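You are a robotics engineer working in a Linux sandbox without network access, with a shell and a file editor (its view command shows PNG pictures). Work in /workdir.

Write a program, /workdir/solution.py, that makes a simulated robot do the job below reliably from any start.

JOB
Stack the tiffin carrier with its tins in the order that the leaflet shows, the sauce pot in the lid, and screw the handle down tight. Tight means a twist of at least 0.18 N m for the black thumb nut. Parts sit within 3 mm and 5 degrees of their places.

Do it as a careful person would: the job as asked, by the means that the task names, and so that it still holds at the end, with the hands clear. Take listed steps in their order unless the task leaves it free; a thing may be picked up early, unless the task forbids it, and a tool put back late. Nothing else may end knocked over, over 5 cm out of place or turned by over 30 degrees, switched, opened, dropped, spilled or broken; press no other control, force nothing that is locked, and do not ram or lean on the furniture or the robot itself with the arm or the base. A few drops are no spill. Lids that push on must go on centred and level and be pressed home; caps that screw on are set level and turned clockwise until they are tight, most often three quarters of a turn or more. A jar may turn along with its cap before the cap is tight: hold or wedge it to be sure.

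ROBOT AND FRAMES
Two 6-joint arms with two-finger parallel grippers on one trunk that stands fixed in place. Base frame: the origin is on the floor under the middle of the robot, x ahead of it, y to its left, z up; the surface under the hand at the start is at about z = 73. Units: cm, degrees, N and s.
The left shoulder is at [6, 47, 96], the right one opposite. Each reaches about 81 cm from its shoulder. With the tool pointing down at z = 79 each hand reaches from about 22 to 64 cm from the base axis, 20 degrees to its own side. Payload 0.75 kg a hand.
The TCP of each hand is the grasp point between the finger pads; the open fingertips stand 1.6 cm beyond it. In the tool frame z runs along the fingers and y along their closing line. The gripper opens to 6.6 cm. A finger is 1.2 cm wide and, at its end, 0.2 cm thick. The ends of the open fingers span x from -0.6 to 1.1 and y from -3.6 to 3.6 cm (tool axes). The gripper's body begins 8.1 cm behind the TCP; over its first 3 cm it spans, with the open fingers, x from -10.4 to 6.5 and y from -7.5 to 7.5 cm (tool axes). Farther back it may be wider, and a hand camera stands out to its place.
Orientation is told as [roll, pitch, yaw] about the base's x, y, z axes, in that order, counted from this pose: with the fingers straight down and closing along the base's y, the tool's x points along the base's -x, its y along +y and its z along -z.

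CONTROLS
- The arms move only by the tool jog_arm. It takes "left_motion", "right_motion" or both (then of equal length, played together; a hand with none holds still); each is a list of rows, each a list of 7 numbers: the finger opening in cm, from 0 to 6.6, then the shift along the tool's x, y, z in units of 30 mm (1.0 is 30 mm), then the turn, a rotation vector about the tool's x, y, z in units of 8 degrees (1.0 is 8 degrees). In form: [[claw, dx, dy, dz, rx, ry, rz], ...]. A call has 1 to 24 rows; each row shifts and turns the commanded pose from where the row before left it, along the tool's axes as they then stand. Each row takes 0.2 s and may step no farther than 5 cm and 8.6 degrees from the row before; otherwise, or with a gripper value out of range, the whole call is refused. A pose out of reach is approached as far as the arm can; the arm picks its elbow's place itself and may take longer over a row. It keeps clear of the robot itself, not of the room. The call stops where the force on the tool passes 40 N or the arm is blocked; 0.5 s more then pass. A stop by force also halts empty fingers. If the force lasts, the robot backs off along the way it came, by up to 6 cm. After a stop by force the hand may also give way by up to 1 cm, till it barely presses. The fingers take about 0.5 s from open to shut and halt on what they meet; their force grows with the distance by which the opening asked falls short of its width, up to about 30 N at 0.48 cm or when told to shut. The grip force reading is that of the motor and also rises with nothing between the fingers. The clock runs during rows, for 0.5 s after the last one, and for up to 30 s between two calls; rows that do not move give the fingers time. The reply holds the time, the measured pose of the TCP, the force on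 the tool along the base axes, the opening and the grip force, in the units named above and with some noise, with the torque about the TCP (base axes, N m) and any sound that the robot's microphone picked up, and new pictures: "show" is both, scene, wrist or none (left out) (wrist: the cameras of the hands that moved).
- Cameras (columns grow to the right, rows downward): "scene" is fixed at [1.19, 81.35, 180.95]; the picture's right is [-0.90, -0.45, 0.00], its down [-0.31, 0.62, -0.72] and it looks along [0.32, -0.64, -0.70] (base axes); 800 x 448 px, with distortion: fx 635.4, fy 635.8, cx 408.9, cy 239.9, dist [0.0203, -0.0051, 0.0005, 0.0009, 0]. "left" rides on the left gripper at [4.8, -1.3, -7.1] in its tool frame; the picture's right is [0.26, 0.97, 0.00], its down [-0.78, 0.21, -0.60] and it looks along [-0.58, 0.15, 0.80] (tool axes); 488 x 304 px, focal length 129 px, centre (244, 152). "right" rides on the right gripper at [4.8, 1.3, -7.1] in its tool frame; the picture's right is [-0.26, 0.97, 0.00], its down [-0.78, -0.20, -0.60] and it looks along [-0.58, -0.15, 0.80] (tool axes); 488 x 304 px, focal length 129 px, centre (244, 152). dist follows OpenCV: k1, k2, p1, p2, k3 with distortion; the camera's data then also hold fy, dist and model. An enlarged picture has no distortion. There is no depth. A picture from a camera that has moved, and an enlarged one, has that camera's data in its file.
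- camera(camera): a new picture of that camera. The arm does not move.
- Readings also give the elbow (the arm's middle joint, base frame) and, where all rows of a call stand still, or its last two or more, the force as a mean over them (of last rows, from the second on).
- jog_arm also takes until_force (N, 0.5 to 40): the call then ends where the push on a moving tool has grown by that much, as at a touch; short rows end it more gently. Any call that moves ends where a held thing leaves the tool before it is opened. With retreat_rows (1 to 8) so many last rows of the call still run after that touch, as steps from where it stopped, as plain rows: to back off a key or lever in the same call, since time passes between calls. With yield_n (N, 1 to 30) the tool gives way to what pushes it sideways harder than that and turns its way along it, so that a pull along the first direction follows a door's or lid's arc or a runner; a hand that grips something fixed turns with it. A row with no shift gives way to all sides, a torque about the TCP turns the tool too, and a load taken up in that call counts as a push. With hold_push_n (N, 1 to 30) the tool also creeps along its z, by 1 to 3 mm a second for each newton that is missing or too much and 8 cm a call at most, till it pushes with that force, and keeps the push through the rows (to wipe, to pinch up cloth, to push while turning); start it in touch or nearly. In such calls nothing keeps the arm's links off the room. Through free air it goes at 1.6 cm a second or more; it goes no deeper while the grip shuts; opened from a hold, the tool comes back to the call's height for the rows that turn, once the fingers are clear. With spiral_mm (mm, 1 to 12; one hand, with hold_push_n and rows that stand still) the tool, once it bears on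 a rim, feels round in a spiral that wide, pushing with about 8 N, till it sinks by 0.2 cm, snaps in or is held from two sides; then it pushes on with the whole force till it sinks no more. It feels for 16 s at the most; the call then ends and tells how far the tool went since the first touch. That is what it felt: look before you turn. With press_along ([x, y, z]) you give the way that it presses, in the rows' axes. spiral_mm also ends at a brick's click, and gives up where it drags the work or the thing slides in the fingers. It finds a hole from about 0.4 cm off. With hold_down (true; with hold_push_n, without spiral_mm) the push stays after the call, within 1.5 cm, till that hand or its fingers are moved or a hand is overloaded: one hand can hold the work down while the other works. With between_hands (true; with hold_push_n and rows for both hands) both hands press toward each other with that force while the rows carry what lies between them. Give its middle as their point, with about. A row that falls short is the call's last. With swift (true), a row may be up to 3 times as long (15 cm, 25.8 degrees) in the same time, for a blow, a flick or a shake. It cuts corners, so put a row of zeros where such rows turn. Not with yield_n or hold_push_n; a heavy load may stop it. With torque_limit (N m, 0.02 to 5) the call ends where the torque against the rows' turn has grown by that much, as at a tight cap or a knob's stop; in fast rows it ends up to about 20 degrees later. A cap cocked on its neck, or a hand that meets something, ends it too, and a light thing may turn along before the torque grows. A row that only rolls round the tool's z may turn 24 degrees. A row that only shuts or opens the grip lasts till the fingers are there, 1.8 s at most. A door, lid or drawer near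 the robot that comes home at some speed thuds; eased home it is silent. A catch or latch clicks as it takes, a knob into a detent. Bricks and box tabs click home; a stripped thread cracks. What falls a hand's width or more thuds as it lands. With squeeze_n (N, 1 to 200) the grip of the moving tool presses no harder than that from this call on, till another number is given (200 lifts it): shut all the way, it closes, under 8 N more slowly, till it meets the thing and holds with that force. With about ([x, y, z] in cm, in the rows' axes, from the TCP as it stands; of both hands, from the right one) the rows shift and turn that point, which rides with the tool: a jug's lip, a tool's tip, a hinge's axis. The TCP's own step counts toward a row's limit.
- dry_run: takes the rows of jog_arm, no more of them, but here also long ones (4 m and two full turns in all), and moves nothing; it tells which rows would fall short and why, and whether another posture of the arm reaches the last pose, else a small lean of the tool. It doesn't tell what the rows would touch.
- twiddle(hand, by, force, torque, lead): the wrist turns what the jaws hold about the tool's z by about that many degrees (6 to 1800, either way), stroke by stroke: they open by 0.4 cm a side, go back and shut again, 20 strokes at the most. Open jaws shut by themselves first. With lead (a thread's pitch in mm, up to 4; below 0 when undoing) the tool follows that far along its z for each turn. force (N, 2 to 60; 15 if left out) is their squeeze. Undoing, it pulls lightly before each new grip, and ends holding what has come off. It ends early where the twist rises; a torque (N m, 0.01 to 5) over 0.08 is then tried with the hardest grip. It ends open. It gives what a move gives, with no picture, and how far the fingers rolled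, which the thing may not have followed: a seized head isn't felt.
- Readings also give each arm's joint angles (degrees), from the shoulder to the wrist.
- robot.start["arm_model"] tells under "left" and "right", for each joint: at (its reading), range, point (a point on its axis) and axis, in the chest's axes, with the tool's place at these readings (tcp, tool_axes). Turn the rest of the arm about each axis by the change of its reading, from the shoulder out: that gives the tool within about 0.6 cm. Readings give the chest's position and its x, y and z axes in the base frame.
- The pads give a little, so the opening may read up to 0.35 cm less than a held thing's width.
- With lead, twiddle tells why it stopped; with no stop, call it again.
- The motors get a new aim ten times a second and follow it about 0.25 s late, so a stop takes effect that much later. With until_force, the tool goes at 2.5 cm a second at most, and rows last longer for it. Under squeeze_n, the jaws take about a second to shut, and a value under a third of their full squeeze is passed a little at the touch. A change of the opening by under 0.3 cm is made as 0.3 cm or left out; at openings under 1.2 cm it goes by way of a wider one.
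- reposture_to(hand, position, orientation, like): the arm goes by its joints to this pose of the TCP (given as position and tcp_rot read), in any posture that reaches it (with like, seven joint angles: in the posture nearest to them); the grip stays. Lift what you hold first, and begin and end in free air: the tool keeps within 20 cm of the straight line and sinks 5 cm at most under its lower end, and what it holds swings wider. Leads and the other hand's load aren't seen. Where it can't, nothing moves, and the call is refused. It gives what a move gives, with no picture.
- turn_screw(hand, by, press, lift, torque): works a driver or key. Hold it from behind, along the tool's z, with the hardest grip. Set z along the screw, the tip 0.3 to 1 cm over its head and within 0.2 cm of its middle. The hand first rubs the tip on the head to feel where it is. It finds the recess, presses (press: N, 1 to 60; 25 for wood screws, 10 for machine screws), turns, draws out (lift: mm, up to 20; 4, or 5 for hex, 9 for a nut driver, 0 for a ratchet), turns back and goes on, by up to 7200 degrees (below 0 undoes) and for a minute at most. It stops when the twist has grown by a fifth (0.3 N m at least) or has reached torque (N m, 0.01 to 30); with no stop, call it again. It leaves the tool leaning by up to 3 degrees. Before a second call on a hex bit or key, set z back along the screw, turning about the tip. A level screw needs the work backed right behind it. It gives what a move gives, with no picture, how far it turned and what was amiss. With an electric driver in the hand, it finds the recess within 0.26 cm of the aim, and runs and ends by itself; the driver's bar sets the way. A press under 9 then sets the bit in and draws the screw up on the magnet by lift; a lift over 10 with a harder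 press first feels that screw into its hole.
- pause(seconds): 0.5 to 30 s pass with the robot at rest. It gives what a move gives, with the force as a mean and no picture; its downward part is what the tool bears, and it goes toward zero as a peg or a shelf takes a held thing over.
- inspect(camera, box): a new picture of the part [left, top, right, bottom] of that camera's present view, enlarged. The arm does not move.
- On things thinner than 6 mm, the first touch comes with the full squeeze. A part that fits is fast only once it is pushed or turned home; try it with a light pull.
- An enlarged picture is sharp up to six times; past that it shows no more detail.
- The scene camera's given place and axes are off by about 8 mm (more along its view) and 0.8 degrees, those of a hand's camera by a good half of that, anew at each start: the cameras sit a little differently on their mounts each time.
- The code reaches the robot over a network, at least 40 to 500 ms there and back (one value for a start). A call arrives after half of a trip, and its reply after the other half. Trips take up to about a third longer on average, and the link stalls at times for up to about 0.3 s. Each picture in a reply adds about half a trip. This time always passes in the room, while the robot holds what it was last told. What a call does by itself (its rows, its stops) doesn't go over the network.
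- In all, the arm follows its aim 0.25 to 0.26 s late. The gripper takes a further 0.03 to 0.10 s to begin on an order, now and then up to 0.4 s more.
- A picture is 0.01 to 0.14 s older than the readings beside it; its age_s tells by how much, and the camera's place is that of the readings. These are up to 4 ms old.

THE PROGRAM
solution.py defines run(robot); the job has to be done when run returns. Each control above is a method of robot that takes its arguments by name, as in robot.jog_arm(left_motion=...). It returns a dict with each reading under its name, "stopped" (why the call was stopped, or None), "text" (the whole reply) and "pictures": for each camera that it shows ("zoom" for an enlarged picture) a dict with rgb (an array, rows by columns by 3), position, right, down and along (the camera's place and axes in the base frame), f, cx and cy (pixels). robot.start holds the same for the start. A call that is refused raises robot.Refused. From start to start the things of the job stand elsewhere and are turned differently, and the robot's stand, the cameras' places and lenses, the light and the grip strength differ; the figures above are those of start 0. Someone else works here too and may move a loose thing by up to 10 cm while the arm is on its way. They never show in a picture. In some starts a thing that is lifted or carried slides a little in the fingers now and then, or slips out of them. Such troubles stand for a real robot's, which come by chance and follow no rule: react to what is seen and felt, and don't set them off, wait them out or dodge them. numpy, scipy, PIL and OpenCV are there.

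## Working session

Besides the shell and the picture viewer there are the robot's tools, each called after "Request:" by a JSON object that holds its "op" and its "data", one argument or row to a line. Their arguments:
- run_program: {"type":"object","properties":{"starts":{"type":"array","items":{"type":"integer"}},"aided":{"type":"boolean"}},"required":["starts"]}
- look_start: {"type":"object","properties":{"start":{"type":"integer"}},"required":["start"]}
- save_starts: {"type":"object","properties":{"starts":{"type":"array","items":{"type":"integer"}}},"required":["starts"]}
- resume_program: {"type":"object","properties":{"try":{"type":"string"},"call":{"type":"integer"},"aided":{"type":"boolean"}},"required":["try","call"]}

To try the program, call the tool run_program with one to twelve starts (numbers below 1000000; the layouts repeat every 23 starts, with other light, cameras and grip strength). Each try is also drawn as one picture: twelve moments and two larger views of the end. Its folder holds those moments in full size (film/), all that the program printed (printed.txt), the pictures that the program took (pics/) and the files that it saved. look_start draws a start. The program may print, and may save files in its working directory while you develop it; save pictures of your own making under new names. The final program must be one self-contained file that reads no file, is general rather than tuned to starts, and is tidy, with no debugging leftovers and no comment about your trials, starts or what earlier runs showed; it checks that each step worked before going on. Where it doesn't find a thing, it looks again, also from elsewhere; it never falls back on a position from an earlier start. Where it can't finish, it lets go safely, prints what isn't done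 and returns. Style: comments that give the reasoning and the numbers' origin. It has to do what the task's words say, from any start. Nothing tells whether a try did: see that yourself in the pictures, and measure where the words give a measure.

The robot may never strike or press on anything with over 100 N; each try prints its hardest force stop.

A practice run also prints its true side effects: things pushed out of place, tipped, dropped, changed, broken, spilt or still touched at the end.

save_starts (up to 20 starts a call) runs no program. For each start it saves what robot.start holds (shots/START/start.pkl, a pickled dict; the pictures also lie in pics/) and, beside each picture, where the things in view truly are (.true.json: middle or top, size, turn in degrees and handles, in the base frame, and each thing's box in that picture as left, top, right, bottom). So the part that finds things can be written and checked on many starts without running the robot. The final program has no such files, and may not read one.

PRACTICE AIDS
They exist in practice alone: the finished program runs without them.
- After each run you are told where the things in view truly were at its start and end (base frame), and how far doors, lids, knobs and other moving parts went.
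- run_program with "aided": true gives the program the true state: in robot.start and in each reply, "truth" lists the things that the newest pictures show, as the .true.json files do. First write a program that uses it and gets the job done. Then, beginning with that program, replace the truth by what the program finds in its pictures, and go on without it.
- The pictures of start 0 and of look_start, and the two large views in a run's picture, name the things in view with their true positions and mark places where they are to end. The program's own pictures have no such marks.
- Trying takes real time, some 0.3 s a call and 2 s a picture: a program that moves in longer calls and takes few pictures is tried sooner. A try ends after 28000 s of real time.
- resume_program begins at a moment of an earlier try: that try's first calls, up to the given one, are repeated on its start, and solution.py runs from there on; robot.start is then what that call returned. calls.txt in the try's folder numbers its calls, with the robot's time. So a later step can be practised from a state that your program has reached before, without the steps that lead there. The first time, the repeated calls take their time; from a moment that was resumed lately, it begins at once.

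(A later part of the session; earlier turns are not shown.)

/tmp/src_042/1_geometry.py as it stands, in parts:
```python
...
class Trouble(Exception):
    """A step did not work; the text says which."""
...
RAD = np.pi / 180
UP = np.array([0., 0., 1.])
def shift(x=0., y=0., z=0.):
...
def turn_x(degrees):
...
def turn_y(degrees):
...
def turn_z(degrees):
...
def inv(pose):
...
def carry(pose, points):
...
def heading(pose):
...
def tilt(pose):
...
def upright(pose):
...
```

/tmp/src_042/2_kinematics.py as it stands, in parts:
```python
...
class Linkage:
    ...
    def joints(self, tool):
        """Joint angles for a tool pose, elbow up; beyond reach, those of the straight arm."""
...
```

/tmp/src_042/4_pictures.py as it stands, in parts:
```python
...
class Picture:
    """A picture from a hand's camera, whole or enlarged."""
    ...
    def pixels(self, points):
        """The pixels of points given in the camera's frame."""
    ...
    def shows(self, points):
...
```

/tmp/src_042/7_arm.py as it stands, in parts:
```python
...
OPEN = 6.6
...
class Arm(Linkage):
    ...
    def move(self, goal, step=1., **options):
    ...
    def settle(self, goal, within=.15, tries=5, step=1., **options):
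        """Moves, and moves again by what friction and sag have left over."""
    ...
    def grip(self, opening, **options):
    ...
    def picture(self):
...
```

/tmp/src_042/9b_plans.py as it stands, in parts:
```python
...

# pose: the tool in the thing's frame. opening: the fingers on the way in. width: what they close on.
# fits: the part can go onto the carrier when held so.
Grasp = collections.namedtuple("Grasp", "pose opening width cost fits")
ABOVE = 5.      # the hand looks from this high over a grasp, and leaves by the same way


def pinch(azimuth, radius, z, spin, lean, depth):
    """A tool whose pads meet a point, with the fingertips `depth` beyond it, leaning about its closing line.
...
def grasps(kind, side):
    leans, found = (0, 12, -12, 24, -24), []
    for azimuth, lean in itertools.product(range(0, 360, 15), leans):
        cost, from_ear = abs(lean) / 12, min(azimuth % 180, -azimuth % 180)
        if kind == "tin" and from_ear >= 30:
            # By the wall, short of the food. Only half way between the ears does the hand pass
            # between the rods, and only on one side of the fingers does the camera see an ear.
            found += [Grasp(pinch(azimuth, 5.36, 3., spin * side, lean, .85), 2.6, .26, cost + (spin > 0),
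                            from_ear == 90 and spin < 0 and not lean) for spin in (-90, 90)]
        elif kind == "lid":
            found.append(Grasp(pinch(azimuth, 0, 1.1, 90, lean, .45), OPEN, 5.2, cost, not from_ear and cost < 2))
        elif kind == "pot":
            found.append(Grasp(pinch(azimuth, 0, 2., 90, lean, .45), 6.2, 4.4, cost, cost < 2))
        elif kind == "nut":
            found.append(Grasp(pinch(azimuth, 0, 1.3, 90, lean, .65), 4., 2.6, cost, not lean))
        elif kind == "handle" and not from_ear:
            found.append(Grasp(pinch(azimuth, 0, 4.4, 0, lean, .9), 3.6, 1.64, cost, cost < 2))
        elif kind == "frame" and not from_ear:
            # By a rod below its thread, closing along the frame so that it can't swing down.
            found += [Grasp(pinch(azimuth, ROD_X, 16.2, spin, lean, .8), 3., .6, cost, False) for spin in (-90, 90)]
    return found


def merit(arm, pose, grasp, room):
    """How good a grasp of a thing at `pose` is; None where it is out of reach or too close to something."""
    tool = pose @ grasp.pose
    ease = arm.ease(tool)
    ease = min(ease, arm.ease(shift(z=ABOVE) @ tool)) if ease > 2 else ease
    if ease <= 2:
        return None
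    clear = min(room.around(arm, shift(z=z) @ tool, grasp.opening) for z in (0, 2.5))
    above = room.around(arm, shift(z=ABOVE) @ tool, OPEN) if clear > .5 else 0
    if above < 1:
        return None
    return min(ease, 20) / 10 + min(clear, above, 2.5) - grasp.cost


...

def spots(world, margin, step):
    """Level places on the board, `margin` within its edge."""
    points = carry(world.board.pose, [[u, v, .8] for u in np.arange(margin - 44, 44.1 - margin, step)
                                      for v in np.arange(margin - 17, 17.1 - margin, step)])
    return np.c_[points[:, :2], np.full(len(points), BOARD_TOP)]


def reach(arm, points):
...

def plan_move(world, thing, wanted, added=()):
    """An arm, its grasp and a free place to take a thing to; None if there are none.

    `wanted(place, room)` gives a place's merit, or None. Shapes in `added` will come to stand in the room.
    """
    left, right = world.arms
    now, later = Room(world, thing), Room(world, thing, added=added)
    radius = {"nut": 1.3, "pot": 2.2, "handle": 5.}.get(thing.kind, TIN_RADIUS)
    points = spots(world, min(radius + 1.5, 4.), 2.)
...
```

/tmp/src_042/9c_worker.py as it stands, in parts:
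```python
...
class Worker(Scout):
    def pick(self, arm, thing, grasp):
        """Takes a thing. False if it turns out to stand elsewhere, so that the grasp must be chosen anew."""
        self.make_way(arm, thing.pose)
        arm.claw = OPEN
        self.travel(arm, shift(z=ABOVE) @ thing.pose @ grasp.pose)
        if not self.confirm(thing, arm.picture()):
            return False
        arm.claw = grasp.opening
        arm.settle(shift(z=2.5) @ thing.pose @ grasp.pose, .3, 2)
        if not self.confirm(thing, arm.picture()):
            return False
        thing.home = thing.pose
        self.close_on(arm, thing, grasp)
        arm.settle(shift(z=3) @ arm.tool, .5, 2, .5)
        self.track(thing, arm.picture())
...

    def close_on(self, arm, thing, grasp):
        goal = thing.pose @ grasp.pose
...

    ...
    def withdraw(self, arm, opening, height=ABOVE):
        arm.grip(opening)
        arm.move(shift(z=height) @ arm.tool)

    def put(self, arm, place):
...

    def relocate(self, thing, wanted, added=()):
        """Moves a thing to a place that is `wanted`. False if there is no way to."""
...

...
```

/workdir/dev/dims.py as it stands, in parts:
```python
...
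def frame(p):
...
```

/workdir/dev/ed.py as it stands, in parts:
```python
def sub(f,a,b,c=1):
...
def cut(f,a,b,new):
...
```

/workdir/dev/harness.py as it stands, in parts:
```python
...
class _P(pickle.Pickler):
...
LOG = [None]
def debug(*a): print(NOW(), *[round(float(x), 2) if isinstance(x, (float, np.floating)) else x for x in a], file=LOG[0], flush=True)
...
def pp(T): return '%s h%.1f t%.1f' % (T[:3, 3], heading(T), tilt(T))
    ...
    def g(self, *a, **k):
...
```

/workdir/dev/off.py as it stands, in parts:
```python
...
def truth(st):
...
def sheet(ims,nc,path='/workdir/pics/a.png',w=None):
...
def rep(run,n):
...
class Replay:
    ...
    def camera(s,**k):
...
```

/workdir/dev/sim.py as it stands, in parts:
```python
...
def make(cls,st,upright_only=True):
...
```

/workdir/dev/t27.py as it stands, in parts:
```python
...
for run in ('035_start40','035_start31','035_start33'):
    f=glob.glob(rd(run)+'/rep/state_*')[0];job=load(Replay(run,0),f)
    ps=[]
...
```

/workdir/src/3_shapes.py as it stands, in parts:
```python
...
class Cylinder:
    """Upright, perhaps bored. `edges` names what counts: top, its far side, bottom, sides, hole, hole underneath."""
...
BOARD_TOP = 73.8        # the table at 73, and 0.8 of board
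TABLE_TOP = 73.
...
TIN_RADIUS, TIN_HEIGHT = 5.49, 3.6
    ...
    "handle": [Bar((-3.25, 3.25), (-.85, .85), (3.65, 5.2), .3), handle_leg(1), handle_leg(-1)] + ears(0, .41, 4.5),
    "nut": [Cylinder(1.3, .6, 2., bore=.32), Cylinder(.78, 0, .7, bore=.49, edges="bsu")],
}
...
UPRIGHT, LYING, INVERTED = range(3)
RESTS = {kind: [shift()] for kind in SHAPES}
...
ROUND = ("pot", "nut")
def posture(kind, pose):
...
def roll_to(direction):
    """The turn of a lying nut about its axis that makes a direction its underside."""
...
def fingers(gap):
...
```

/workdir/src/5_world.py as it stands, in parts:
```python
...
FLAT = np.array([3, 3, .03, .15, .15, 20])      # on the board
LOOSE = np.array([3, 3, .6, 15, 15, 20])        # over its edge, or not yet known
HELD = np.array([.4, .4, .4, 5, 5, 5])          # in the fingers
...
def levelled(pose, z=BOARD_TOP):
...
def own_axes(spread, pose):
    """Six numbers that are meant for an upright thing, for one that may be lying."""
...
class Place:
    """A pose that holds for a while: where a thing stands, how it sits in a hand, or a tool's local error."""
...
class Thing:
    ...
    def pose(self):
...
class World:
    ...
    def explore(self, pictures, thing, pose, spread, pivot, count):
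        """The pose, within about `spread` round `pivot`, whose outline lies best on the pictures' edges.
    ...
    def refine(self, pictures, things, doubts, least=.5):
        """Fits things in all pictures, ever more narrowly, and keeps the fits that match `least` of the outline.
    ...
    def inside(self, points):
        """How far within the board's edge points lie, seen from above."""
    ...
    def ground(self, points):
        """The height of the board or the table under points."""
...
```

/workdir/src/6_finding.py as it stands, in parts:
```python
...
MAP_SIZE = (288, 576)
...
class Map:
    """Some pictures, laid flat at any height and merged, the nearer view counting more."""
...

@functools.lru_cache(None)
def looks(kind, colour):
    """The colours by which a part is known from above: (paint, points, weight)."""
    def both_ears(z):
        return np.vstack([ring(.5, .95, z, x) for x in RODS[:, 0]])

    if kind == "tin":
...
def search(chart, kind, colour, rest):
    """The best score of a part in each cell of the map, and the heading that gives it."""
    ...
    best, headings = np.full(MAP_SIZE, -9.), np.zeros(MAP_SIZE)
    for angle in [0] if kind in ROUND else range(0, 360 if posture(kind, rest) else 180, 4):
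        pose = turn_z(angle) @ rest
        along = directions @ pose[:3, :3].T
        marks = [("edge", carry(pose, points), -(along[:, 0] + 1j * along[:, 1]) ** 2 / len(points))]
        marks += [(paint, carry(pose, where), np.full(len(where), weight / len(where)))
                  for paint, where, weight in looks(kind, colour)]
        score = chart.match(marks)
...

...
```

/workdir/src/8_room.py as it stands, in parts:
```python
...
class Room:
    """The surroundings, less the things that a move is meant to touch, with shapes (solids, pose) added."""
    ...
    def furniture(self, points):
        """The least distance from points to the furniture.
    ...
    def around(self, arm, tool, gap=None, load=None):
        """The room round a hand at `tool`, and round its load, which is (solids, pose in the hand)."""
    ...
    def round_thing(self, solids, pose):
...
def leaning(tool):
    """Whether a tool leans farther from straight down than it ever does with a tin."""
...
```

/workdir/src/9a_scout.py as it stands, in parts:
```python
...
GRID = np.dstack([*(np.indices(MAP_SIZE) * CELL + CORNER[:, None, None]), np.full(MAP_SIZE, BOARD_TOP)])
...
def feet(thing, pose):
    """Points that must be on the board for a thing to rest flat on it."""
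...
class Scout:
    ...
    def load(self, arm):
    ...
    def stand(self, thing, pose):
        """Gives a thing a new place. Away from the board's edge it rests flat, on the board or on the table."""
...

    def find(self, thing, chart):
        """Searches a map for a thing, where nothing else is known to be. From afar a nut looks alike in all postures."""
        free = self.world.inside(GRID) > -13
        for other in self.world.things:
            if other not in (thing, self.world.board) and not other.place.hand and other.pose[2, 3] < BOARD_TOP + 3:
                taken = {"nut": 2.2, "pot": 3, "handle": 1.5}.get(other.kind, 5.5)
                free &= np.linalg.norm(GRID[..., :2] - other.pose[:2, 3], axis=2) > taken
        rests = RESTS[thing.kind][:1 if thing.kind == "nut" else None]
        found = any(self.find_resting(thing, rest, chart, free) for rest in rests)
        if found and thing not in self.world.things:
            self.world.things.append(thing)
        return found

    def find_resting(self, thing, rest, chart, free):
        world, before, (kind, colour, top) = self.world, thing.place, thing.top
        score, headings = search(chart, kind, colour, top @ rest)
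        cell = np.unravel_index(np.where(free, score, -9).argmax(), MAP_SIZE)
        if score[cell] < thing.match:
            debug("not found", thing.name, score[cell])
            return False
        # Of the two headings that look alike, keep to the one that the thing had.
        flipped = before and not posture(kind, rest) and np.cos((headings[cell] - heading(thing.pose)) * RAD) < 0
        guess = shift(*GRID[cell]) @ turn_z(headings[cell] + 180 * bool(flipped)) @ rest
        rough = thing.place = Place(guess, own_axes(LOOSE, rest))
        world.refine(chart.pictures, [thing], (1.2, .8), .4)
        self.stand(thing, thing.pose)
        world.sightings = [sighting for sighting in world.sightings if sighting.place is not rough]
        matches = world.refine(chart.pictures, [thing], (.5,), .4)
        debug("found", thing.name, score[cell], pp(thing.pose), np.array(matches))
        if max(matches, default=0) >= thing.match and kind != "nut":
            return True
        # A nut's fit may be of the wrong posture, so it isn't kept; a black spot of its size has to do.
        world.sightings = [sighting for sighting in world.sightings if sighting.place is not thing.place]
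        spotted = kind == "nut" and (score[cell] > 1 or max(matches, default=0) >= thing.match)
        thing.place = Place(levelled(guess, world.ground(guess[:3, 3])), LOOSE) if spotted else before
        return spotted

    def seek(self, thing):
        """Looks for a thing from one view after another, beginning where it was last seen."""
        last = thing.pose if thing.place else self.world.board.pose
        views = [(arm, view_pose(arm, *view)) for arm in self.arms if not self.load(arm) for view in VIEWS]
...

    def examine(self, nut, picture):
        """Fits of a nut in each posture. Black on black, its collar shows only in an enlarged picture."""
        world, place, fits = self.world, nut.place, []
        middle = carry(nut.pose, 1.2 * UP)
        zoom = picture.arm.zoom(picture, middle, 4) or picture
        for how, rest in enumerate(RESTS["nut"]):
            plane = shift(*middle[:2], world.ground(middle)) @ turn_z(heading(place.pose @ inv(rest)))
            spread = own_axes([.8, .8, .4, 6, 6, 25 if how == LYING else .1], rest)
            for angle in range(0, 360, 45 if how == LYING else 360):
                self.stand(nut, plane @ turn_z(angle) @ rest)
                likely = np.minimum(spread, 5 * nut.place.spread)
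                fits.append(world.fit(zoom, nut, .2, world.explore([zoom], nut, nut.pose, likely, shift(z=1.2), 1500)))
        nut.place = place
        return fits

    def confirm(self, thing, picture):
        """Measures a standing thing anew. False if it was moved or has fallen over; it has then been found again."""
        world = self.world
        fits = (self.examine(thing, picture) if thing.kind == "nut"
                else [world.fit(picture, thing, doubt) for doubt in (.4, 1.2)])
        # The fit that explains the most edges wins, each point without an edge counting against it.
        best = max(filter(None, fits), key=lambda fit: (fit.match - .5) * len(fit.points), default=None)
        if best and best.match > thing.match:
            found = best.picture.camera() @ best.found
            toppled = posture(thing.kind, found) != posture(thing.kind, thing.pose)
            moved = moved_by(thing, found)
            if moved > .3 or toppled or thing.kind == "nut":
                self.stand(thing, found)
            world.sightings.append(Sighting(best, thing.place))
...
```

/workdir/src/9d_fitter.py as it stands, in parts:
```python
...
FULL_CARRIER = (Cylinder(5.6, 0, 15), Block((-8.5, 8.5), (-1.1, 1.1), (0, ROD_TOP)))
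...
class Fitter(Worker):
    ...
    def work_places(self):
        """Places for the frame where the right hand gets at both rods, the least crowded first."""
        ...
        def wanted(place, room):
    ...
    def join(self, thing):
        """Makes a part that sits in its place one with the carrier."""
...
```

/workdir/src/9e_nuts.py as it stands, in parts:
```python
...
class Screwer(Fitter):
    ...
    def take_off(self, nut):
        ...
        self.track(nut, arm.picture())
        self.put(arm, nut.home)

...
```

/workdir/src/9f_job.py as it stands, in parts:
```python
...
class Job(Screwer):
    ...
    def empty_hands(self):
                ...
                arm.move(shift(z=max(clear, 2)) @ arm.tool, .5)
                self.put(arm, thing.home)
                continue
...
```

```bash
cd /workdir; cat > /tmp/e.py <<'E'
exec(open('/workdir/dev/ed.py').read())
sub('3_shapes.py','Cylinder(1.3, .6, 2., bore=.32)','Cylinder(1.28, .6, 2., bore=.35)')
cut('9a_scout.py','    def examine(','        if best and best.match > thing.match','''    def examine(self, nut, picture):
        """The best fit of a nut in any posture. Black on black, its collar shows only in an enlarged picture."""
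        world, place, options = self.world, nut.place, []
        middle = carry(nut.pose, 1.2 * UP)
        zoom = picture.arm.zoom(picture, middle, 3.5) or picture
        for how, rest in enumerate(RESTS["nut"]):
            plane = shift(*middle[:2], world.ground(middle)) @ turn_z(heading(place.pose @ inv(rest)))
            spread = own_axes([.8, .8, .4, 6, 6, 25 if how == LYING else .1], rest)
            for angle in range(0, 360, 45 if how == LYING else 360):
                self.stand(nut, plane @ turn_z(angle) @ rest)
                likely = np.minimum(spread, 5 * nut.place.spread)
                fit = world.fit(zoom, nut, .2, world.explore([zoom], nut, nut.pose, likely, shift(z=1.2), 1500))
                if fit:
                    # Edges found count for a posture and edges missed against it. An inverted
                    # nut has much the outline of an upright one, but of one that is 6 mm too low.
                    sunk = carry(nut.pose - zoom.camera() @ fit.found, UP)[2]
                    options.append(((fit.match - .5) * len(fit.points) / (1 + (sunk / .5) ** 2), fit))
        nut.place = place
        debug("examined", np.array([o[0] for o in options]))
        return max(options, key=lambda option: option[0], default=(0, None))[1]

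    def confirm(self, thing, picture):
        """Measures a standing thing anew. False if it was moved or has fallen over; it has then been found again."""
        world = self.world
        fits = ([self.examine(thing, picture)] if thing.kind == "nut"
                else [world.fit(picture, thing, doubt) for doubt in (.4, 1.2)])
        best = max(filter(None, fits), key=lambda fit: fit.match, default=None)
''')
E
python /tmp/e.py; cd dev; cat > t31.py <<'E'
from off import *
from scipy.ndimage import maximum_filter
for d in sorted(glob.glob('/workdir/runs/03[567]_*'))[int(sys.argv[1])::2]:
    run=os.path.basename(d);fs=sorted(glob.glob(d+'/rep/state_*')+glob.glob(d+'/rep/pick_*'),key=lambda f:int(f.split('_')[-1][:-4]));job=load(Replay(run,0),fs[0]);W=job.world
    ps=list(dict.fromkeys(p for p in [Picture(rep(run,int(g.split('/')[-1][:4]))[1],job.left if 'left' in g else job.right) for g in sorted(glob.glob(d+'/rep/*.png'))[:14] if not setattr(job.left,'gap',6.6) and not setattr(job.right,'gap',6.6)]))
    ch=Map(ps);S,_=search(ch,'nut','nut',shift());free=W.inside(GRID)>-13
    for o in W.things:
        if o is not W.board and o.kind!='nut': free&=np.linalg.norm(GRID[...,:2]-o.pose[:2,3],axis=2)>{"pot": 3, "handle": 1.5}.get(o.kind, 5.5)
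    S=np.where(free,S,-9);pk=np.argwhere(S==maximum_filter(S,17));pk=pk[np.argsort(-S[tuple(pk.T)])][:4]
    T=[t for t in truth(int(run.split('start')[1])) if 'nut' in t['name']]
    print(run,['%.2f d%.1f'%(S[i,j],min(np.linalg.norm(GRID[i,j,:2]-t['centre'][:2]) for t in T)) for i,j in pk],flush=True)
E
export OMP_NUM_THREADS=1; python t31.py 0 > /tmp/a.txt & python t31.py 1 > /tmp/b.txt; wait; cat /tmp/a.txt /tmp/b.txt | sort
```

```text
035_start31 ['1.69 d0.3', '1.03 d0.1', '0.80 d47.3', '0.79 d18.3']
035_start32 ['1.63 d0.5', '1.56 d0.3', '0.76 d43.2', '0.72 d9.7']
035_start33 ['1.52 d1.4', '1.22 d1.1', '0.87 d26.7', '0.84 d67.2']
035_start35 ['1.56 d0.5', '1.35 d0.5', '1.03 d32.8', '0.91 d41.0']
035_start39 ['1.66 d0.3', '1.58 d0.6', '0.90 d13.0', '0.85 d51.3']
035_start40 ['1.55 d0.2', '1.02 d0.1', '0.90 d52.4', '0.75 d12.7']
035_start44 ['1.64 d0.7', '1.44 d0.5', '0.88 d52.2', '0.66 d61.7']
036_start46 ['1.71 d0.5', '1.59 d0.6', '0.92 d51.1', '0.75 d19.0']
036_start47 ['1.70 d0.2', '1.29 d0.4', '0.82 d33.1', '0.78 d12.0']
036_start48 ['1.69 d0.6', '1.67 d0.6', '0.92 d57.4', '0.73 d14.2']
036_start49 ['1.55 d0.2', '1.42 d0.2', '0.95 d35.5', '0.91 d17.8']
036_start52 ['1.75 d1.0', '1.74 d1.0', '0.95 d49.2', '0.68 d9.3']
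036_start53 ['1.72 d0.4', '1.67 d0.6', '0.93 d49.7', '0.73 d14.5']
036_start57 ['1.69 d0.5', '1.66 d0.4', '0.92 d56.7', '0.78 d27.6']
036_start59 ['1.69 d0.4', '1.59 d0.7', '0.86 d47.9', '0.63 d46.9']
037_start73 ['1.73 d0.4', '1.64 d0.6', '0.92 d53.5', '0.88 d8.8']
037_start74 ['1.75 d0.2', '1.68 d0.2', '0.94 d55.8', '0.81 d45.0']
037_start78 ['1.66 d0.3', '1.64 d0.1', '0.90 d42.5', '0.78 d9.5']
037_start83 ['1.68 d0.7', '1.60 d0.7', '0.80 d50.2', '0.79 d13.4']
037_start84 ['1.68 d0.7', '1.67 d0.6', '0.90 d55.1', '0.79 d41.6']
037_start87 ['1.66 d0.3', '1.63 d0.5', '0.88 d5.4', '0.88 d48.4']
037_start88 ['1.70 d0.5', '1.64 d0.6', '0.85 d60.6', '0.67 d6.1']
037_start89 ['1.70 d0.3', '1.64 d0.3', '0.76 d52.9', '0.76 d68.9']
```

```bash
cd /workdir/dev; python - <<'E'
s=open('t31.py').read()
s=s.replace("['%.2f d%.1f'%(S[i,j],min(np.linalg.norm(GRID[i,j,:2]-t['centre'][:2]) for t in T)) for i,j in pk]","['%.2f %s'%(S[i,j],(GRID[i,j,:2]-W.board.pose[:2,3]).round().tolist()) for i,j in pk]")
s+='''    for i,j in pk[1:3]:
        X=GRID[i,j]+UP;p=min((p for p in ps if p.shows(carry(inv(p.camera()),[X]))[0]),key=lambda p:np.linalg.norm(p.camera()[:3,3]-X));u=p.pixels(carry(inv(p.camera()),[X]))[0]
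        im=cv2.resize(cv2.getRectSubPix(p.rgb[:,:,::-1].copy(),(60,60),tuple(map(float,u))),(200,200),interpolation=cv2.INTER_CUBIC);cv2.putText(im,'%s %.2f'%(run[-2:],S[i,j]),(3,14),0,.5,(0,0,255),1);cv2.imwrite('/tmp/c_%s_%.2f.png'%(run[-2:],S[i,j]),im)
'''
open('t31.py','w').write(s)
E
rm -f /tmp/c_*.png; export OMP_NUM_THREADS=1; python t31.py 0 > /tmp/a.txt & python t31.py 1 > /tmp/b.txt; wait; cat /tmp/a.txt /tmp/b.txt | sort; python - <<'E'
from off import *
sheet([cv2.imread(f) for f in sorted(glob.glob('/tmp/c_*.png')) if float(f[-8:-4])<1.3],7)
E
```

```text
035_start31 ['1.69 [9.0, -42.0]', '1.03 [-19.0, -25.0]', '0.80 [21.0, 3.0]', '0.79 [-8.0, -49.0]']
035_start32 ['1.63 [-13.0, -45.0]', '1.56 [-0.0, -24.0]', '0.76 [23.0, 12.0]', '0.72 [7.0, -30.0]']
035_start33 ['1.52 [13.0, -41.0]', '1.22 [-20.0, -35.0]', '0.87 [8.0, -14.0]', '0.84 [6.0, 28.0]']
035_start35 ['1.56 [13.0, -15.0]', '1.35 [-14.0, -5.0]', '1.03 [23.0, 17.0]', '0.91 [-11.0, -48.0]']
035_start39 ['1.66 [-12.0, -32.0]', '1.58 [3.0, -46.0]', '0.90 [13.0, -38.0]', '0.85 [-22.0, 19.0]']
035_start40 ['1.55 [-6.0, -46.0]', '1.02 [-19.0, -24.0]', '0.90 [24.0, 7.0]', '0.75 [-14.0, -35.0]']
035_start44 ['1.64 [-13.0, -32.0]', '1.44 [-10.0, -47.0]', '0.88 [22.0, 7.0]', '0.66 [8.0, 27.0]']
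036_start46 ['1.71 [-8.0, -32.0]', '1.59 [-9.0, -25.0]', '0.92 [25.0, 14.0]', '0.75 [9.0, -41.0]']
036_start47 ['1.70 [3.0, -32.0]', '1.29 [-6.0, -4.0]', '0.82 [25.0, 6.0]', '0.78 [13.0, -39.0]']
036_start48 ['1.69 [-8.0, -37.0]', '1.67 [-4.0, -44.0]', '0.92 [22.0, 13.0]', '0.73 [10.0, -38.0]']
036_start49 ['1.55 [9.0, -34.0]', '1.42 [-8.0, -6.0]', '0.95 [25.0, 7.0]', '0.91 [8.0, -14.0]']
036_start52 ['1.75 [-13.0, -34.0]', '1.74 [-0.0, -37.0]', '0.95 [23.0, 8.0]', '0.68 [4.0, -45.0]']
036_start53 ['1.72 [1.0, -34.0]', '1.67 [-3.0, -41.0]', '0.93 [23.0, 10.0]', '0.73 [12.0, -43.0]']
036_start57 ['1.69 [-11.0, -38.0]', '1.66 [-16.0, -28.0]', '0.92 [23.0, 14.0]', '0.78 [16.0, -40.0]']
036_start59 ['1.69 [-17.0, -14.0]', '1.59 [6.0, -44.0]', '0.86 [23.0, 12.0]', '0.63 [7.0, 26.0]']
037_start73 ['1.73 [-2.0, -41.0]', '1.64 [9.0, -46.0]', '0.92 [25.0, 5.0]', '0.88 [9.0, -37.0]']
037_start74 ['1.75 [-12.0, -39.0]', '1.68 [-7.0, -40.0]', '0.94 [23.0, 8.0]', '0.81 [-21.0, 5.0]']
037_start78 ['1.66 [-13.0, -45.0]', '1.64 [-0.0, -24.0]', '0.90 [23.0, 12.0]', '0.78 [7.0, -30.0]']
037_start83 ['1.68 [1.0, -42.0]', '1.60 [-5.0, -36.0]', '0.80 [26.0, 5.0]', '0.79 [15.0, -37.0]']
037_start84 ['1.68 [-2.0, -43.0]', '1.67 [-15.0, -38.0]', '0.90 [25.0, 5.0]', '0.79 [-21.0, 3.0]']
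037_start87 ['1.66 [-16.0, -36.0]', '1.63 [11.0, -43.0]', '0.88 [9.0, -37.0]', '0.88 [21.0, 5.0]']
037_start88 ['1.70 [-15.0, -35.0]', '1.64 [8.0, -44.0]', '0.85 [26.0, 14.0]', '0.67 [-21.0, -36.0]']
037_start89 ['1.70 [-1.0, -42.0]', '1.64 [6.0, -44.0]', '0.76 [24.0, 6.0]', '0.76 [5.0, 26.0]']
```

View /workdir/pics/a.png

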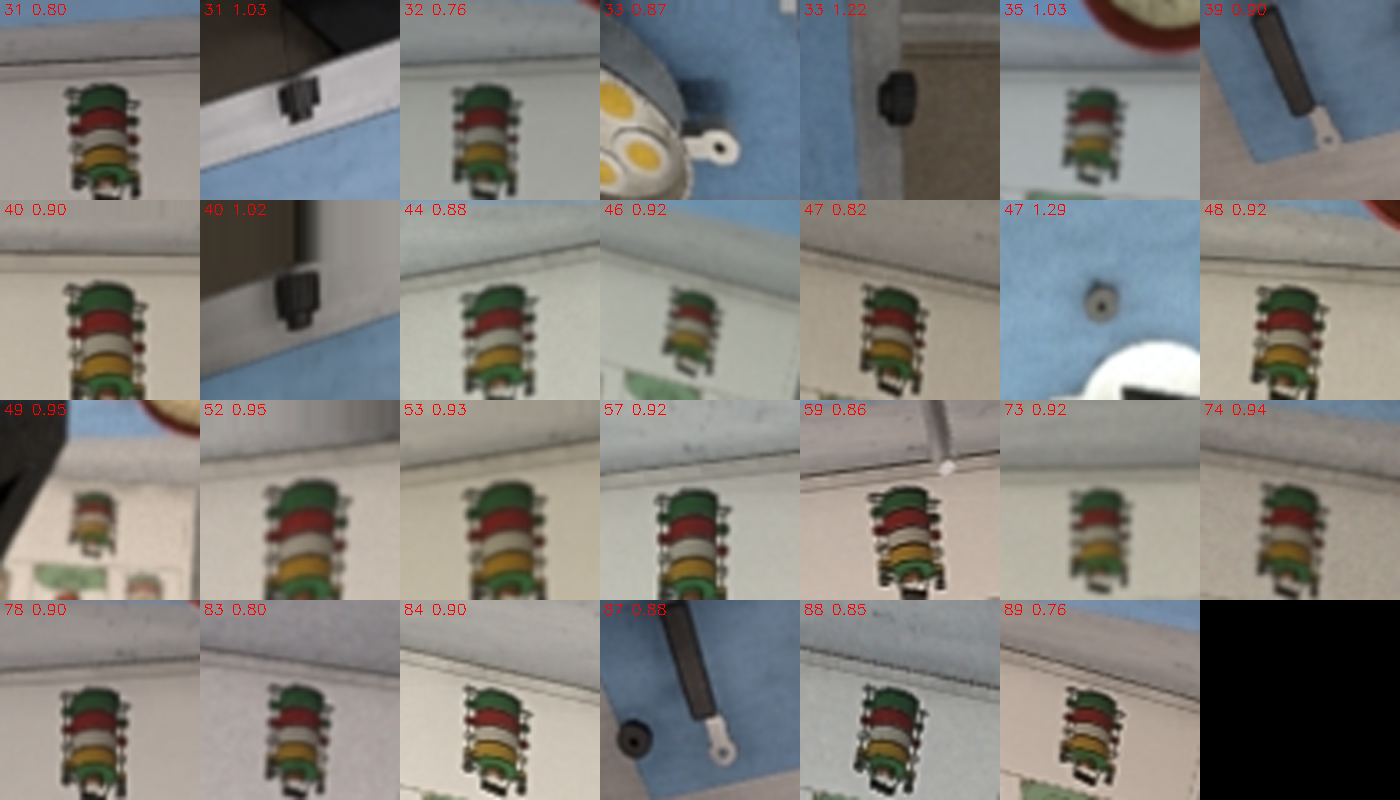

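```bash
cd /workdir; cat > /tmp/e.py <<'E'
exec(open('/workdir/dev/ed.py').read())
sub('6_finding.py','''    for angle in [0] if kind in ROUND else range(0, 360 if posture(kind, rest) else 180, 4):
''','''    turns = 360 if posture(kind, rest) else 1 if kind in ROUND else 180
    for angle in range(0, turns, 20 if kind in ROUND else 4):
''')
sub('6_finding.py','''        marks += [(paint, carry(pose, where), np.full(len(where), weight / len(where)))
''','''        painted = shift(z=BOARD_TOP - TABLE_TOP) if kind == "nut" else pose     # a nut is a black spot either way up
        marks += [(paint, carry(painted, where), np.full(len(where), weight / len(where)))
''')
cut('9a_scout.py','    def find(','    def seek(','''    def find(self, thing, chart):
        """Searches a map for a thing, upright or else lying, on the table where nothing else is known to be."""
        world = self.world
        x, y, _ = np.moveaxis(GRID - world.board.pose[:3, 3], -1, 0)
        free = (world.inside(GRID) > -13) & (x > -21) & ((x < 19) | (np.abs(y) > 30))       # not on the leaflet
        for other in world.things:
            if other not in (thing, world.board) and not other.place.hand and other.pose[2, 3] < BOARD_TOP + 3:
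                taken = {"nut": 2.2, "pot": 3, "handle": 1.5}.get(other.kind, 5.5)
                free &= np.linalg.norm(GRID[..., :2] - other.pose[:2, 3], axis=2) > taken
        kind, colour, top = thing.top
        for rest in RESTS[kind][:INVERTED]:
            score, headings = search(chart, kind, colour, top @ rest)
            cell = np.unravel_index(np.where(free, score, -9).argmax(), MAP_SIZE)
            plane = shift(*GRID[cell]) @ turn_z(headings[cell])
            debug("search", thing.name, score[cell], pp(plane))
            if score[cell] < (1 if kind == "nut" else thing.match):     # shadows pass for a nut up to 0.9
                continue
            if kind == "nut":       # too small to be fitted from afar; it is examined before it is taken
                self.stand(thing, levelled(plane, world.ground(GRID[cell])) @ rest)
            elif not self.verify(thing, plane @ rest, chart.pictures):
                continue
            world.things += [thing] * (thing not in world.things)
            return True
        return False

    def verify(self, thing, guess, pictures):
        """Gives a thing the place near a guess where it fits the pictures. False if it doesn't."""
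        world, before = self.world, thing.place
        # Of the two headings that look alike, keep to the one that the thing had.
        if before and not tilt(guess) and np.cos((heading(guess) - heading(thing.pose)) * RAD) < 0:
            guess = guess @ turn_z(180)
        rough = thing.place = Place(guess, own_axes(LOOSE, guess))
        world.refine(pictures, [thing], (1.2, .8), .4)
        self.stand(thing, thing.pose)
        world.sightings = [sighting for sighting in world.sightings if sighting.place is not rough]
        matches = world.refine(pictures, [thing], (.5,), .4)
        debug("found", thing.name, pp(thing.pose), np.array(matches))
        if max(matches, default=0) < thing.match:
            world.sightings = [sighting for sighting in world.sightings if sighting.place is not thing.place]
            thing.place = before
        return thing.place is not before

''')
# ---- plans
cut('9b_plans.py','# pose: the tool in','ABOVE =','''# pose: the tool in the thing's frame. opening: the fingers on the way in. width: what they close on.
# useful: held so, an upright part can go onto the carrier, and a toppled one can be given a quarter turn.
Grasp = collections.namedtuple("Grasp", "pose opening width cost useful")
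''')
cut('9b_plans.py','@functools.lru_cache(None)\ndef grasps','    for azimuth, lean','''@functools.lru_cache(None)
def grasps(kind, side, how):
    if how != UPRIGHT:
        return [grasp._replace(pose=inv(RESTS[kind][how]) @ grasp.pose) for grasp in toppled_grasps(kind, side, how)]
    found = []
''')
sub('9b_plans.py','itertools.product(range(0, 360, 15), leans):\n        cost, from_ear','itertools.product(range(0, 360, 15), LEANS):\n        cost, from_ear')
sub('9b_plans.py','''and leaves by the same way
''','''and leaves by the same way
LEANS = (0, 12, -12, 24, -24)
TURNING = 40    # a hand that leans so, and 50 degrees the other way after a quarter turn, stays 1 cm off the board
''')
cut('9b_plans.py','def merit(','def spots(','''def toppled_grasps(kind, side, how):
    """Grasps of a part that is not upright, in the frame of the plane that it rests on."""
    if kind == "handle":
        # The closing line of a turning grasp has to run along the handle, and only a leg is thin enough that way.
        leg = RESTS[kind][how] @ shift(side * 4.62, 0, .2) @ turn_y(-side * 23.3) @ shift(z=1.7) @ turn_x(-90)
        return [Grasp(leg @ pinch(0, 0, .3, -90, TURNING, .7) @ shift(-.2), 2., .4, 0, True)] + [
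            Grasp(shift(0, -4.4) @ pinch(0, 0, .9, spin, lean, .6), 3.6, 1.55, abs(lean) / 12, False)
            for spin in (0, 180) for lean in LEANS]
    spins, z = ((0, 180), 1.3) if how == LYING else (range(0, 360, 15), .95)
    # A lying nut's top is toward x, and that is the side from which it is set upright.
    return [Grasp(pinch(0, 0, z, spin, lean, .65), 4., 2.6, abs(lean) / 12,
                  lean == TURNING and (how == INVERTED or not spin)) for spin in spins for lean in (*LEANS, TURNING)]


def merit(arm, pose, grasp, room):
    """How good a grasp of a thing at `pose` is; None where it is out of reach or too close to something."""
    tool = pose @ grasp.pose
    raised = shift(z=ABOVE) @ tool
    ease = arm.ease(tool)
    ease = min(ease, arm.ease(raised)) if ease > 2 else ease
    if ease <= 2:
        return None
    tips = carry(tool, np.vstack(fingers(grasp.opening)))
    under = (tips[:, 2] - room.ground(tips)).min()      # a fingertip may just rest on the board's edge
    clear = min(room.around(arm, shift(z=z) @ tool, grasp.opening) for z in (0, 2.5)) if under > -.2 else 0
    sight = np.linspace(carry(raised, arm.mount[:3, 3]), tool[:3, 3], 8)
    above = min(room.around(arm, raised, OPEN), room.furniture(sight)) if clear > .5 else 0
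    if above < 1:
        return None
    return min(ease, 20) / 10 + min(clear, above, 2.5) + 4 * min(under - .3, 0) - grasp.cost


def ranked(arm, thing, pose, room, useful=False):
    """The possible grasps of a thing at `pose`, or only the useful ones, as (merit, grasp), best first."""
    options = [(merit(arm, pose, grasp, room), grasp)
               for grasp in grasps(thing.kind, arm.side, posture(thing.kind, pose)) if grasp.useful or not useful]
    return sorted((option for option in options if option[0] is not None), key=lambda option: -option[0])


''')
cut('9b_plans.py','def plan_move(',None,'''def plan_move(world, thing, wanted, added=(), turning=False):
    """An arm, its grasp and a free place to take a thing to; None if there are none.

    `wanted(place, room)` gives a place's merit, or None. Shapes in `added` will come to stand in the room.
    With `turning`, the thing ends a quarter turn nearer to upright.
    """
    left, right = world.arms
    now, later = Room(world, thing), Room(world, thing, added=added)
    how = posture(thing.kind, thing.pose) - turning
    radius = {"nut": 1.3, "pot": 2.2, "handle": 5.}.get(thing.kind, TIN_RADIUS)
    points = spots(world, min(radius + 1.5, 4.), 2.)
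    free = np.array([np.linalg.norm(later.cloud[:, :2] - point[:2], axis=1).min() for point in points]) - radius

    def plans_at(point, arm, picks):
        worth = None
        for angle in range(0, 360, 15):
            place = shift(*point) @ turn_z(angle) @ RESTS[thing.kind][how]
            if world.inside(feet(thing, place)).min() < 2.5 or later.round_thing(thing.solids, place) < 1.2:
                continue
            worth = worth if angle and thing.kind in ROUND and how != LYING else wanted(place, later)
            for first, grasp in picks * (worth is not None):
                rolled = place @ inv(roll_to(grasp.pose[:3, 2])) if (thing.kind, how) == ("nut", LYING) else place
                second = merit(arm, rolled, grasp, now)
                if second is not None:
                    # A long turn of the wrist makes a thing swing in the fingers.
                    turn = abs(arm.joints(rolled @ grasp.pose)[5] - arm.joints(thing.pose @ grasp.pose)[5])
                    yield worth + first + second - turn / 180, arm, grasp, rolled
                    break

    for arm in [thing.place.hand] if thing.place.hand else [right, left]:
        picks = ([(0, thing.grasp._replace(pose=inv(thing.place.pose)))] if thing.place.hand
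                 else ranked(arm, thing, thing.pose, now, useful=turning))
        # Roomy places come first that the right hand reaches with ease; a leaning tool reaches 8 cm farther.
        cost = np.abs(reach(right, points) - 43).clip(9) + reach(arm, points).clip(58) - 2 * free.clip(max=7)
        cost += .1 * np.linalg.norm(points - thing.pose[:3, 3], axis=1)
        possible = (free > 1.2) & (reach(arm, points) < 66 + radius) & bool(picks)
        found = (list(plans_at(point, arm, picks)) for point in points[possible][np.argsort(cost[possible])][:80])
        plans = sum(itertools.islice(filter(None, found), 4), [])
        if plans:
            return max(plans, key=lambda plan: plan[0])[1:]
    return None


def best_merit(arm, thing, place, room, useful):
    return max((worth for worth, _ in ranked(arm, thing, place, room, useful)), default=None)


''')
# ---- worker
cut('9c_worker.py','        if not self.confirm(thing, arm.picture()):','        thing.home =','''        if not self.still_suits(arm, thing, grasp):
            return False
        arm.claw = grasp.opening
        arm.settle(shift(z=2.5) @ thing.pose @ grasp.pose, .3, 2)
        if not self.still_suits(arm, thing, grasp):
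            return False
''')
sub('9c_worker.py','''    def close_on(''','''    def still_suits(self, arm, thing, grasp):
        return self.confirm(thing, arm.picture()) and merit(arm, thing.pose, grasp, Room(self.world, thing)) is not None

    def close_on(''')
sub('9c_worker.py','''        arm.grip(opening)
        arm.move(shift(z=height) @ arm.tool)
''','''        """Opens and rises. A leaning finger may be under what it held, so it first backs out."""
        arm.grip(opening)
        if leaning(arm.tool):
            arm.move(arm.tool @ shift(z=-2), .5)
        arm.move(shift(z=height) @ arm.tool)
''')
cut('9c_worker.py','    def relocate(',None,'''    def relocate(self, thing, wanted, added=(), turning=False):
        """Moves a thing, which may be in a hand already, to a place that is `wanted`. False if there is no way to."""
        plan = plan_move(self.world, thing, wanted, added, turning)
        if plan:
            arm, grasp, place = plan
            debug("relocate", thing.name, arm.name, pp(place), grasp.cost, turning)
            if thing.place.hand or self.pick(arm, thing, grasp):
                self.put(arm, place)
        return bool(plan)

    def put_back(self, thing):
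        """Sets a held thing down on a free place of the board, or else where it came from."""
        if not self.relocate(thing, lambda place, room: best_merit(self.right, thing, place, room, True) or -3):
            self.put(thing.place.hand, thing.home)

    def fetch(self, thing):
        """Gets a thing upright into the right hand, held so that it can go onto the carrier."""
        arm = self.right
        if thing not in self.world.things:
            self.seek(thing)
        useful, any_grasp = (functools.partial(best_merit, arm, thing, useful=flag) for flag in (True, False))
        for _ in range(12):
            if self.load(arm) is thing:
                return
            room, toppled = Room(self.world, thing), posture(thing.kind, thing.pose) != UPRIGHT
            options = ranked(arm, thing, thing.pose, room, useful=True)
            if options and not toppled:
                self.pick(arm, thing, options[0][1])
            elif not (toppled and self.relocate(thing, useful, turning=True) or self.relocate(thing, useful)):
                # Second best is a place from which the right hand can move it on.
                if ranked(arm, thing, thing.pose, room) or not self.relocate(thing, any_grasp):
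                    break
        raise Trouble(f"the {thing.name} could not be taken")

''')
sub('9e_nuts.py','self.put(arm, nut.home)','self.put_back(nut)')
sub('9f_job.py','self.put(arm, thing.home)','self.put_back(thing)')
E
python /tmp/e.py; grep -n "fits\b\|fitting" src/9*.py | grep -v "fit for\|fits =" ; cat dev/t16.py dev/t14.py | head -60
```

```text
src/9a_scout.py:155:        """Gives a thing the place near a guess where it fits the pictures. False if it doesn't."""
src/9a_scout.py:211:        best = max(filter(None, fits), key=lambda fit: fit.match, default=None)
src/9d_fitter.py:102:        """Moves a thing away from the carrier's place, if possible to where it can be taken for fitting."""
src/9e_nuts.py:25:        best = max(fits, key=lambda fit: fit.match, default=None)
src/9f_job.py:116:        best = max(fits, key=lambda fit: fit.match, default=None)
src/9f_job.py:129:            print("Not done:", *(f"fitting the {part.name}," for part in parts), "tightening the nuts.")
exec(open('/workdir/dev/off.py').read())
def view(run,name,n,pic,arm,thing,k=3):
    job,a,kw=replay(run,name,n);arm=getattr(job,arm);t=job.part[thing];W=job.world
    arm.gap=6.6;arm.stance=Place(shift(),STANCE)
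    p=arm.develop(rep(run,pic)[1])
    ims=[]
    for d in ((1.,.4),(1.,.4,.2)):
        f=W.trial(p,t,d);print(run,pic,f.match,pp(p.camera()@f.found),pp(t.pose))
    pts=carry(f.found,f.points);_,px,nm=p.project(f.found,*outline(t.solids,inv(f.found)[:3,3],.25,lambda x:p.shows(carry(f.found,x))))
    off,w=p.nearest_edges(px,nm,2);ok=(np.abs(off)<.8)&(w>0)
    im=draw(p,px[ok],k,None,(0,255,255));im=draw(p,px[~ok],k,im,(0,0,255))
    c=(px.mean(0)*k).astype(int);x=np.clip(c[0]-300,0,488*k-600);y=np.clip(c[1]-230,0,304*k-460)
    return im[y:y+460,x:x+600]
if __name__=='__main__':
    sheet([view('036_start53','pick',58,60,'right','green tin'),view('036_start53','pick',66,68,'right','green tin'),view('036_start49','pick',87,90,'right','green tin')],3)
from off import *
ims=[]
for st in (1,3,5,7,8,9,10,12,13,17,19,21):
    d=f'/workdir/runs/013_start{st}/pics/'
    class R: start=pickle.load(open(f'/workdir/shots/{st}/start.pkl','rb'))
    arms={n:Arm(R,n) for n in('left','right')}
    P=[Picture(p,arms[p['name']]) for p in map(loadpic,sorted(glob.glob(d+'*.png'))) if p['name'] in arms]
    balance(P)
    b=[t for t in truth(st) if 'board' in t['name']][0];B=shift(*b['centre'][:2],73)
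    for f,a in zip(sorted(glob.glob(d+'*zoom.png')),('left','right')):
        p=Picture(loadpic(f),arms[a]);print(st,end=' ');read_order(p,B)
        pts=on_leaflet(B,*np.meshgrid(np.arange(-28,28,.1),np.arange(-4,16,.1)))
        lk=p.pixels(carry(inv(p.camera()),pts.reshape(-1,3))).astype(np.float32).reshape(*pts.shape[:2],2)
        ims.append(np.clip(cv2.remap(p.rgb,lk,None,cv2.INTER_LINEAR)*p.arm.gain,0,255).astype(np.uint8)[::-1,::-1,::-1])
sheet(ims,3)
```

```bash
cd /workdir/dev; cat > t32.py <<'E'
from sim import *
LOG[0]=open(os.devnull,'w')
def setup(st):
    job=make(Job,st);W=job.world
    for t in list(W.things):
        if t.kind in('tin','lid','pot'): W.things.remove(t)
    job.frame.place=Place(job.work_places()[0],FLAT);job.frame.solids=tuple(FULL_CARRIER)
    log=[]
    def close_on(arm,thing,grasp):
        arm.settle(thing.pose@grasp.pose);thing.grasp=grasp;thing.place=Place(inv(arm.tool)@thing.pose,HELD,arm);arm.claw=arm.gap=grasp.width
        log.append('%s pick p%d lean%.0f ease%.0f'%(arm.name[0],posture(thing.kind,thing.pose),180-tilt(arm.tool),arm.ease(arm.tool)))
    job.close_on=close_on;put=job.put
    def p2(arm,place):
        t=job.load(arm);tool=place@inv(t.place.pose);put(arm,place);log.append('put (%.0f,%.0f) p%d lean%.0f ease%.0f'%(*place[:2,3],posture(t.kind,t.pose),180-tilt(tool),arm.ease(tool)))
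    job.put=p2
    return job,log
def go(st,name,pose,tag=''):
    job,log=setup(st);t=job.part[name]
    if name!='handle': job.world.things.remove(job.part['handle'])
    if name=='nut 1' and np.linalg.norm(job.part['nut 2'].pose[:2,3]-pose[:2,3])<2: job.part['nut 2'].place=t.place
    job.stand(t,pose);t0=time.time()
    if Room(job.world,t).round_thing(t.solids,t.pose)<.3: return
    try: job.fetch(t);r='OK'
    except Trouble as e: r='FAIL '+str(e)
    print(st,name,pp(pose),r,'%.0fs'%(time.time()-t0),' | '.join(log),flush=True)
N=RESTS['nut'];H=RESTS['handle']
if sys.argv[1]=='a':
    go(8,'nut 1',shift(25.7,-31.5,73)@turn_z(180)@N[1]);go(10,'nut 1',shift(35,-41.4,73)@turn_z(179)@N[1]);go(16,'nut 1',shift(47.1,-52.1,73)@turn_z(-102)@N[1])
    go(17,'nut 1',shift(20.7,-35.2,73)@turn_z(176)@N[1]);go(17,'nut 1',shift(20.7,-35.2,73)@N[0]);go(17,'nut 1',shift(33.7,-57.2,73)@N[0]);go(21,'nut 1',shift(35.2,-54,73)@N[2]);go(12,'handle',shift(40.7,-50.5,73)@turn_z(1)@H[1])
    go(4,'nut 1',shift(53.8,-52,73)@N[0]);go(9,'nut 1',shift(31.3,-51.2,73.1)@turn_x(7));go(22,'nut 1',shift(44.8,-51.8,73)@N[0])
else:
    rng=np.random.default_rng(int(sys.argv[1]))
    for i in range(25):
        st=int(rng.integers(23));b=[t for t in truth(st) if 'board' in t['name']][0]['centre'];P=shift(b[0]+rng.uniform(-15,15),b[1]+rng.uniform(-42,42),73.8)@turn_z(rng.uniform(0,360))
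        k=i%3;go(st,'handle' if k==0 else 'nut 1',P@(H[1] if k==0 else N[k]))
E
export OMP_NUM_THREADS=1; python t32.py a > /tmp/a.txt 2>&1 & timeout 500 python t32.py 1 > /tmp/b.txt 2>&1; wait; cat /tmp/a.txt; echo; cat /tmp/b.txt
```

```text
Traceback (most recent call last):
  File "/workdir/dev/t32.py", line 28, in <module>
    go(8,'nut 1',shift(25.7,-31.5,73)@turn_z(180)@N[1]);go(10,'nut 1',shift(35,-41.4,73)@turn_z(179)@N[1]);go(16,'nut 1',shift(47.1,-52.1,73)@turn_z(-102)@N[1])
    ~~^^^^^^^^^^^^^^^^^^^^^^^^^^^^^^^^^^^^^^^^^^^^^^^^^
  File "/workdir/dev/t32.py", line 18, in go
    job,log=setup(st);t=job.part[name]
            ~~~~~^^^^
  File "/workdir/dev/t32.py", line 4, in setup
    job=make(Job,st);W=job.world
  File "/workdir/dev/sim.py", line 7, in make
    job=cls(Mock(st));W=job.world;k=0
  File "<string>", line 2171, in __init__
AttributeError: 'Mock' object has no attribute 'Refused'

Traceback (most recent call last):
  File "/workdir/dev/t32.py", line 35, in <module>
    k=i%3;go(st,'handle' if k==0 else 'nut 1',P@(H[1] if k==0 else N[k]))
          ~~^^^^^^^^^^^^^^^^^^^^^^^^^^^^^^^^^^^^^^^^^^^^^^^^^^^^^^^^^^^^^
  File "/workdir/dev/t32.py", line 18, in go
    job,log=setup(st);t=job.part[name]
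            ~~~~~^^^^
  File "/workdir/dev/t32.py", line 4, in setup
    job=make(Job,st);W=job.world
  File "/workdir/dev/sim.py", line 7, in make
    job=cls(Mock(st));W=job.world;k=0
  File "<string>", line 2171, in __init__
AttributeError: 'Mock' object has no attribute 'Refused'
```

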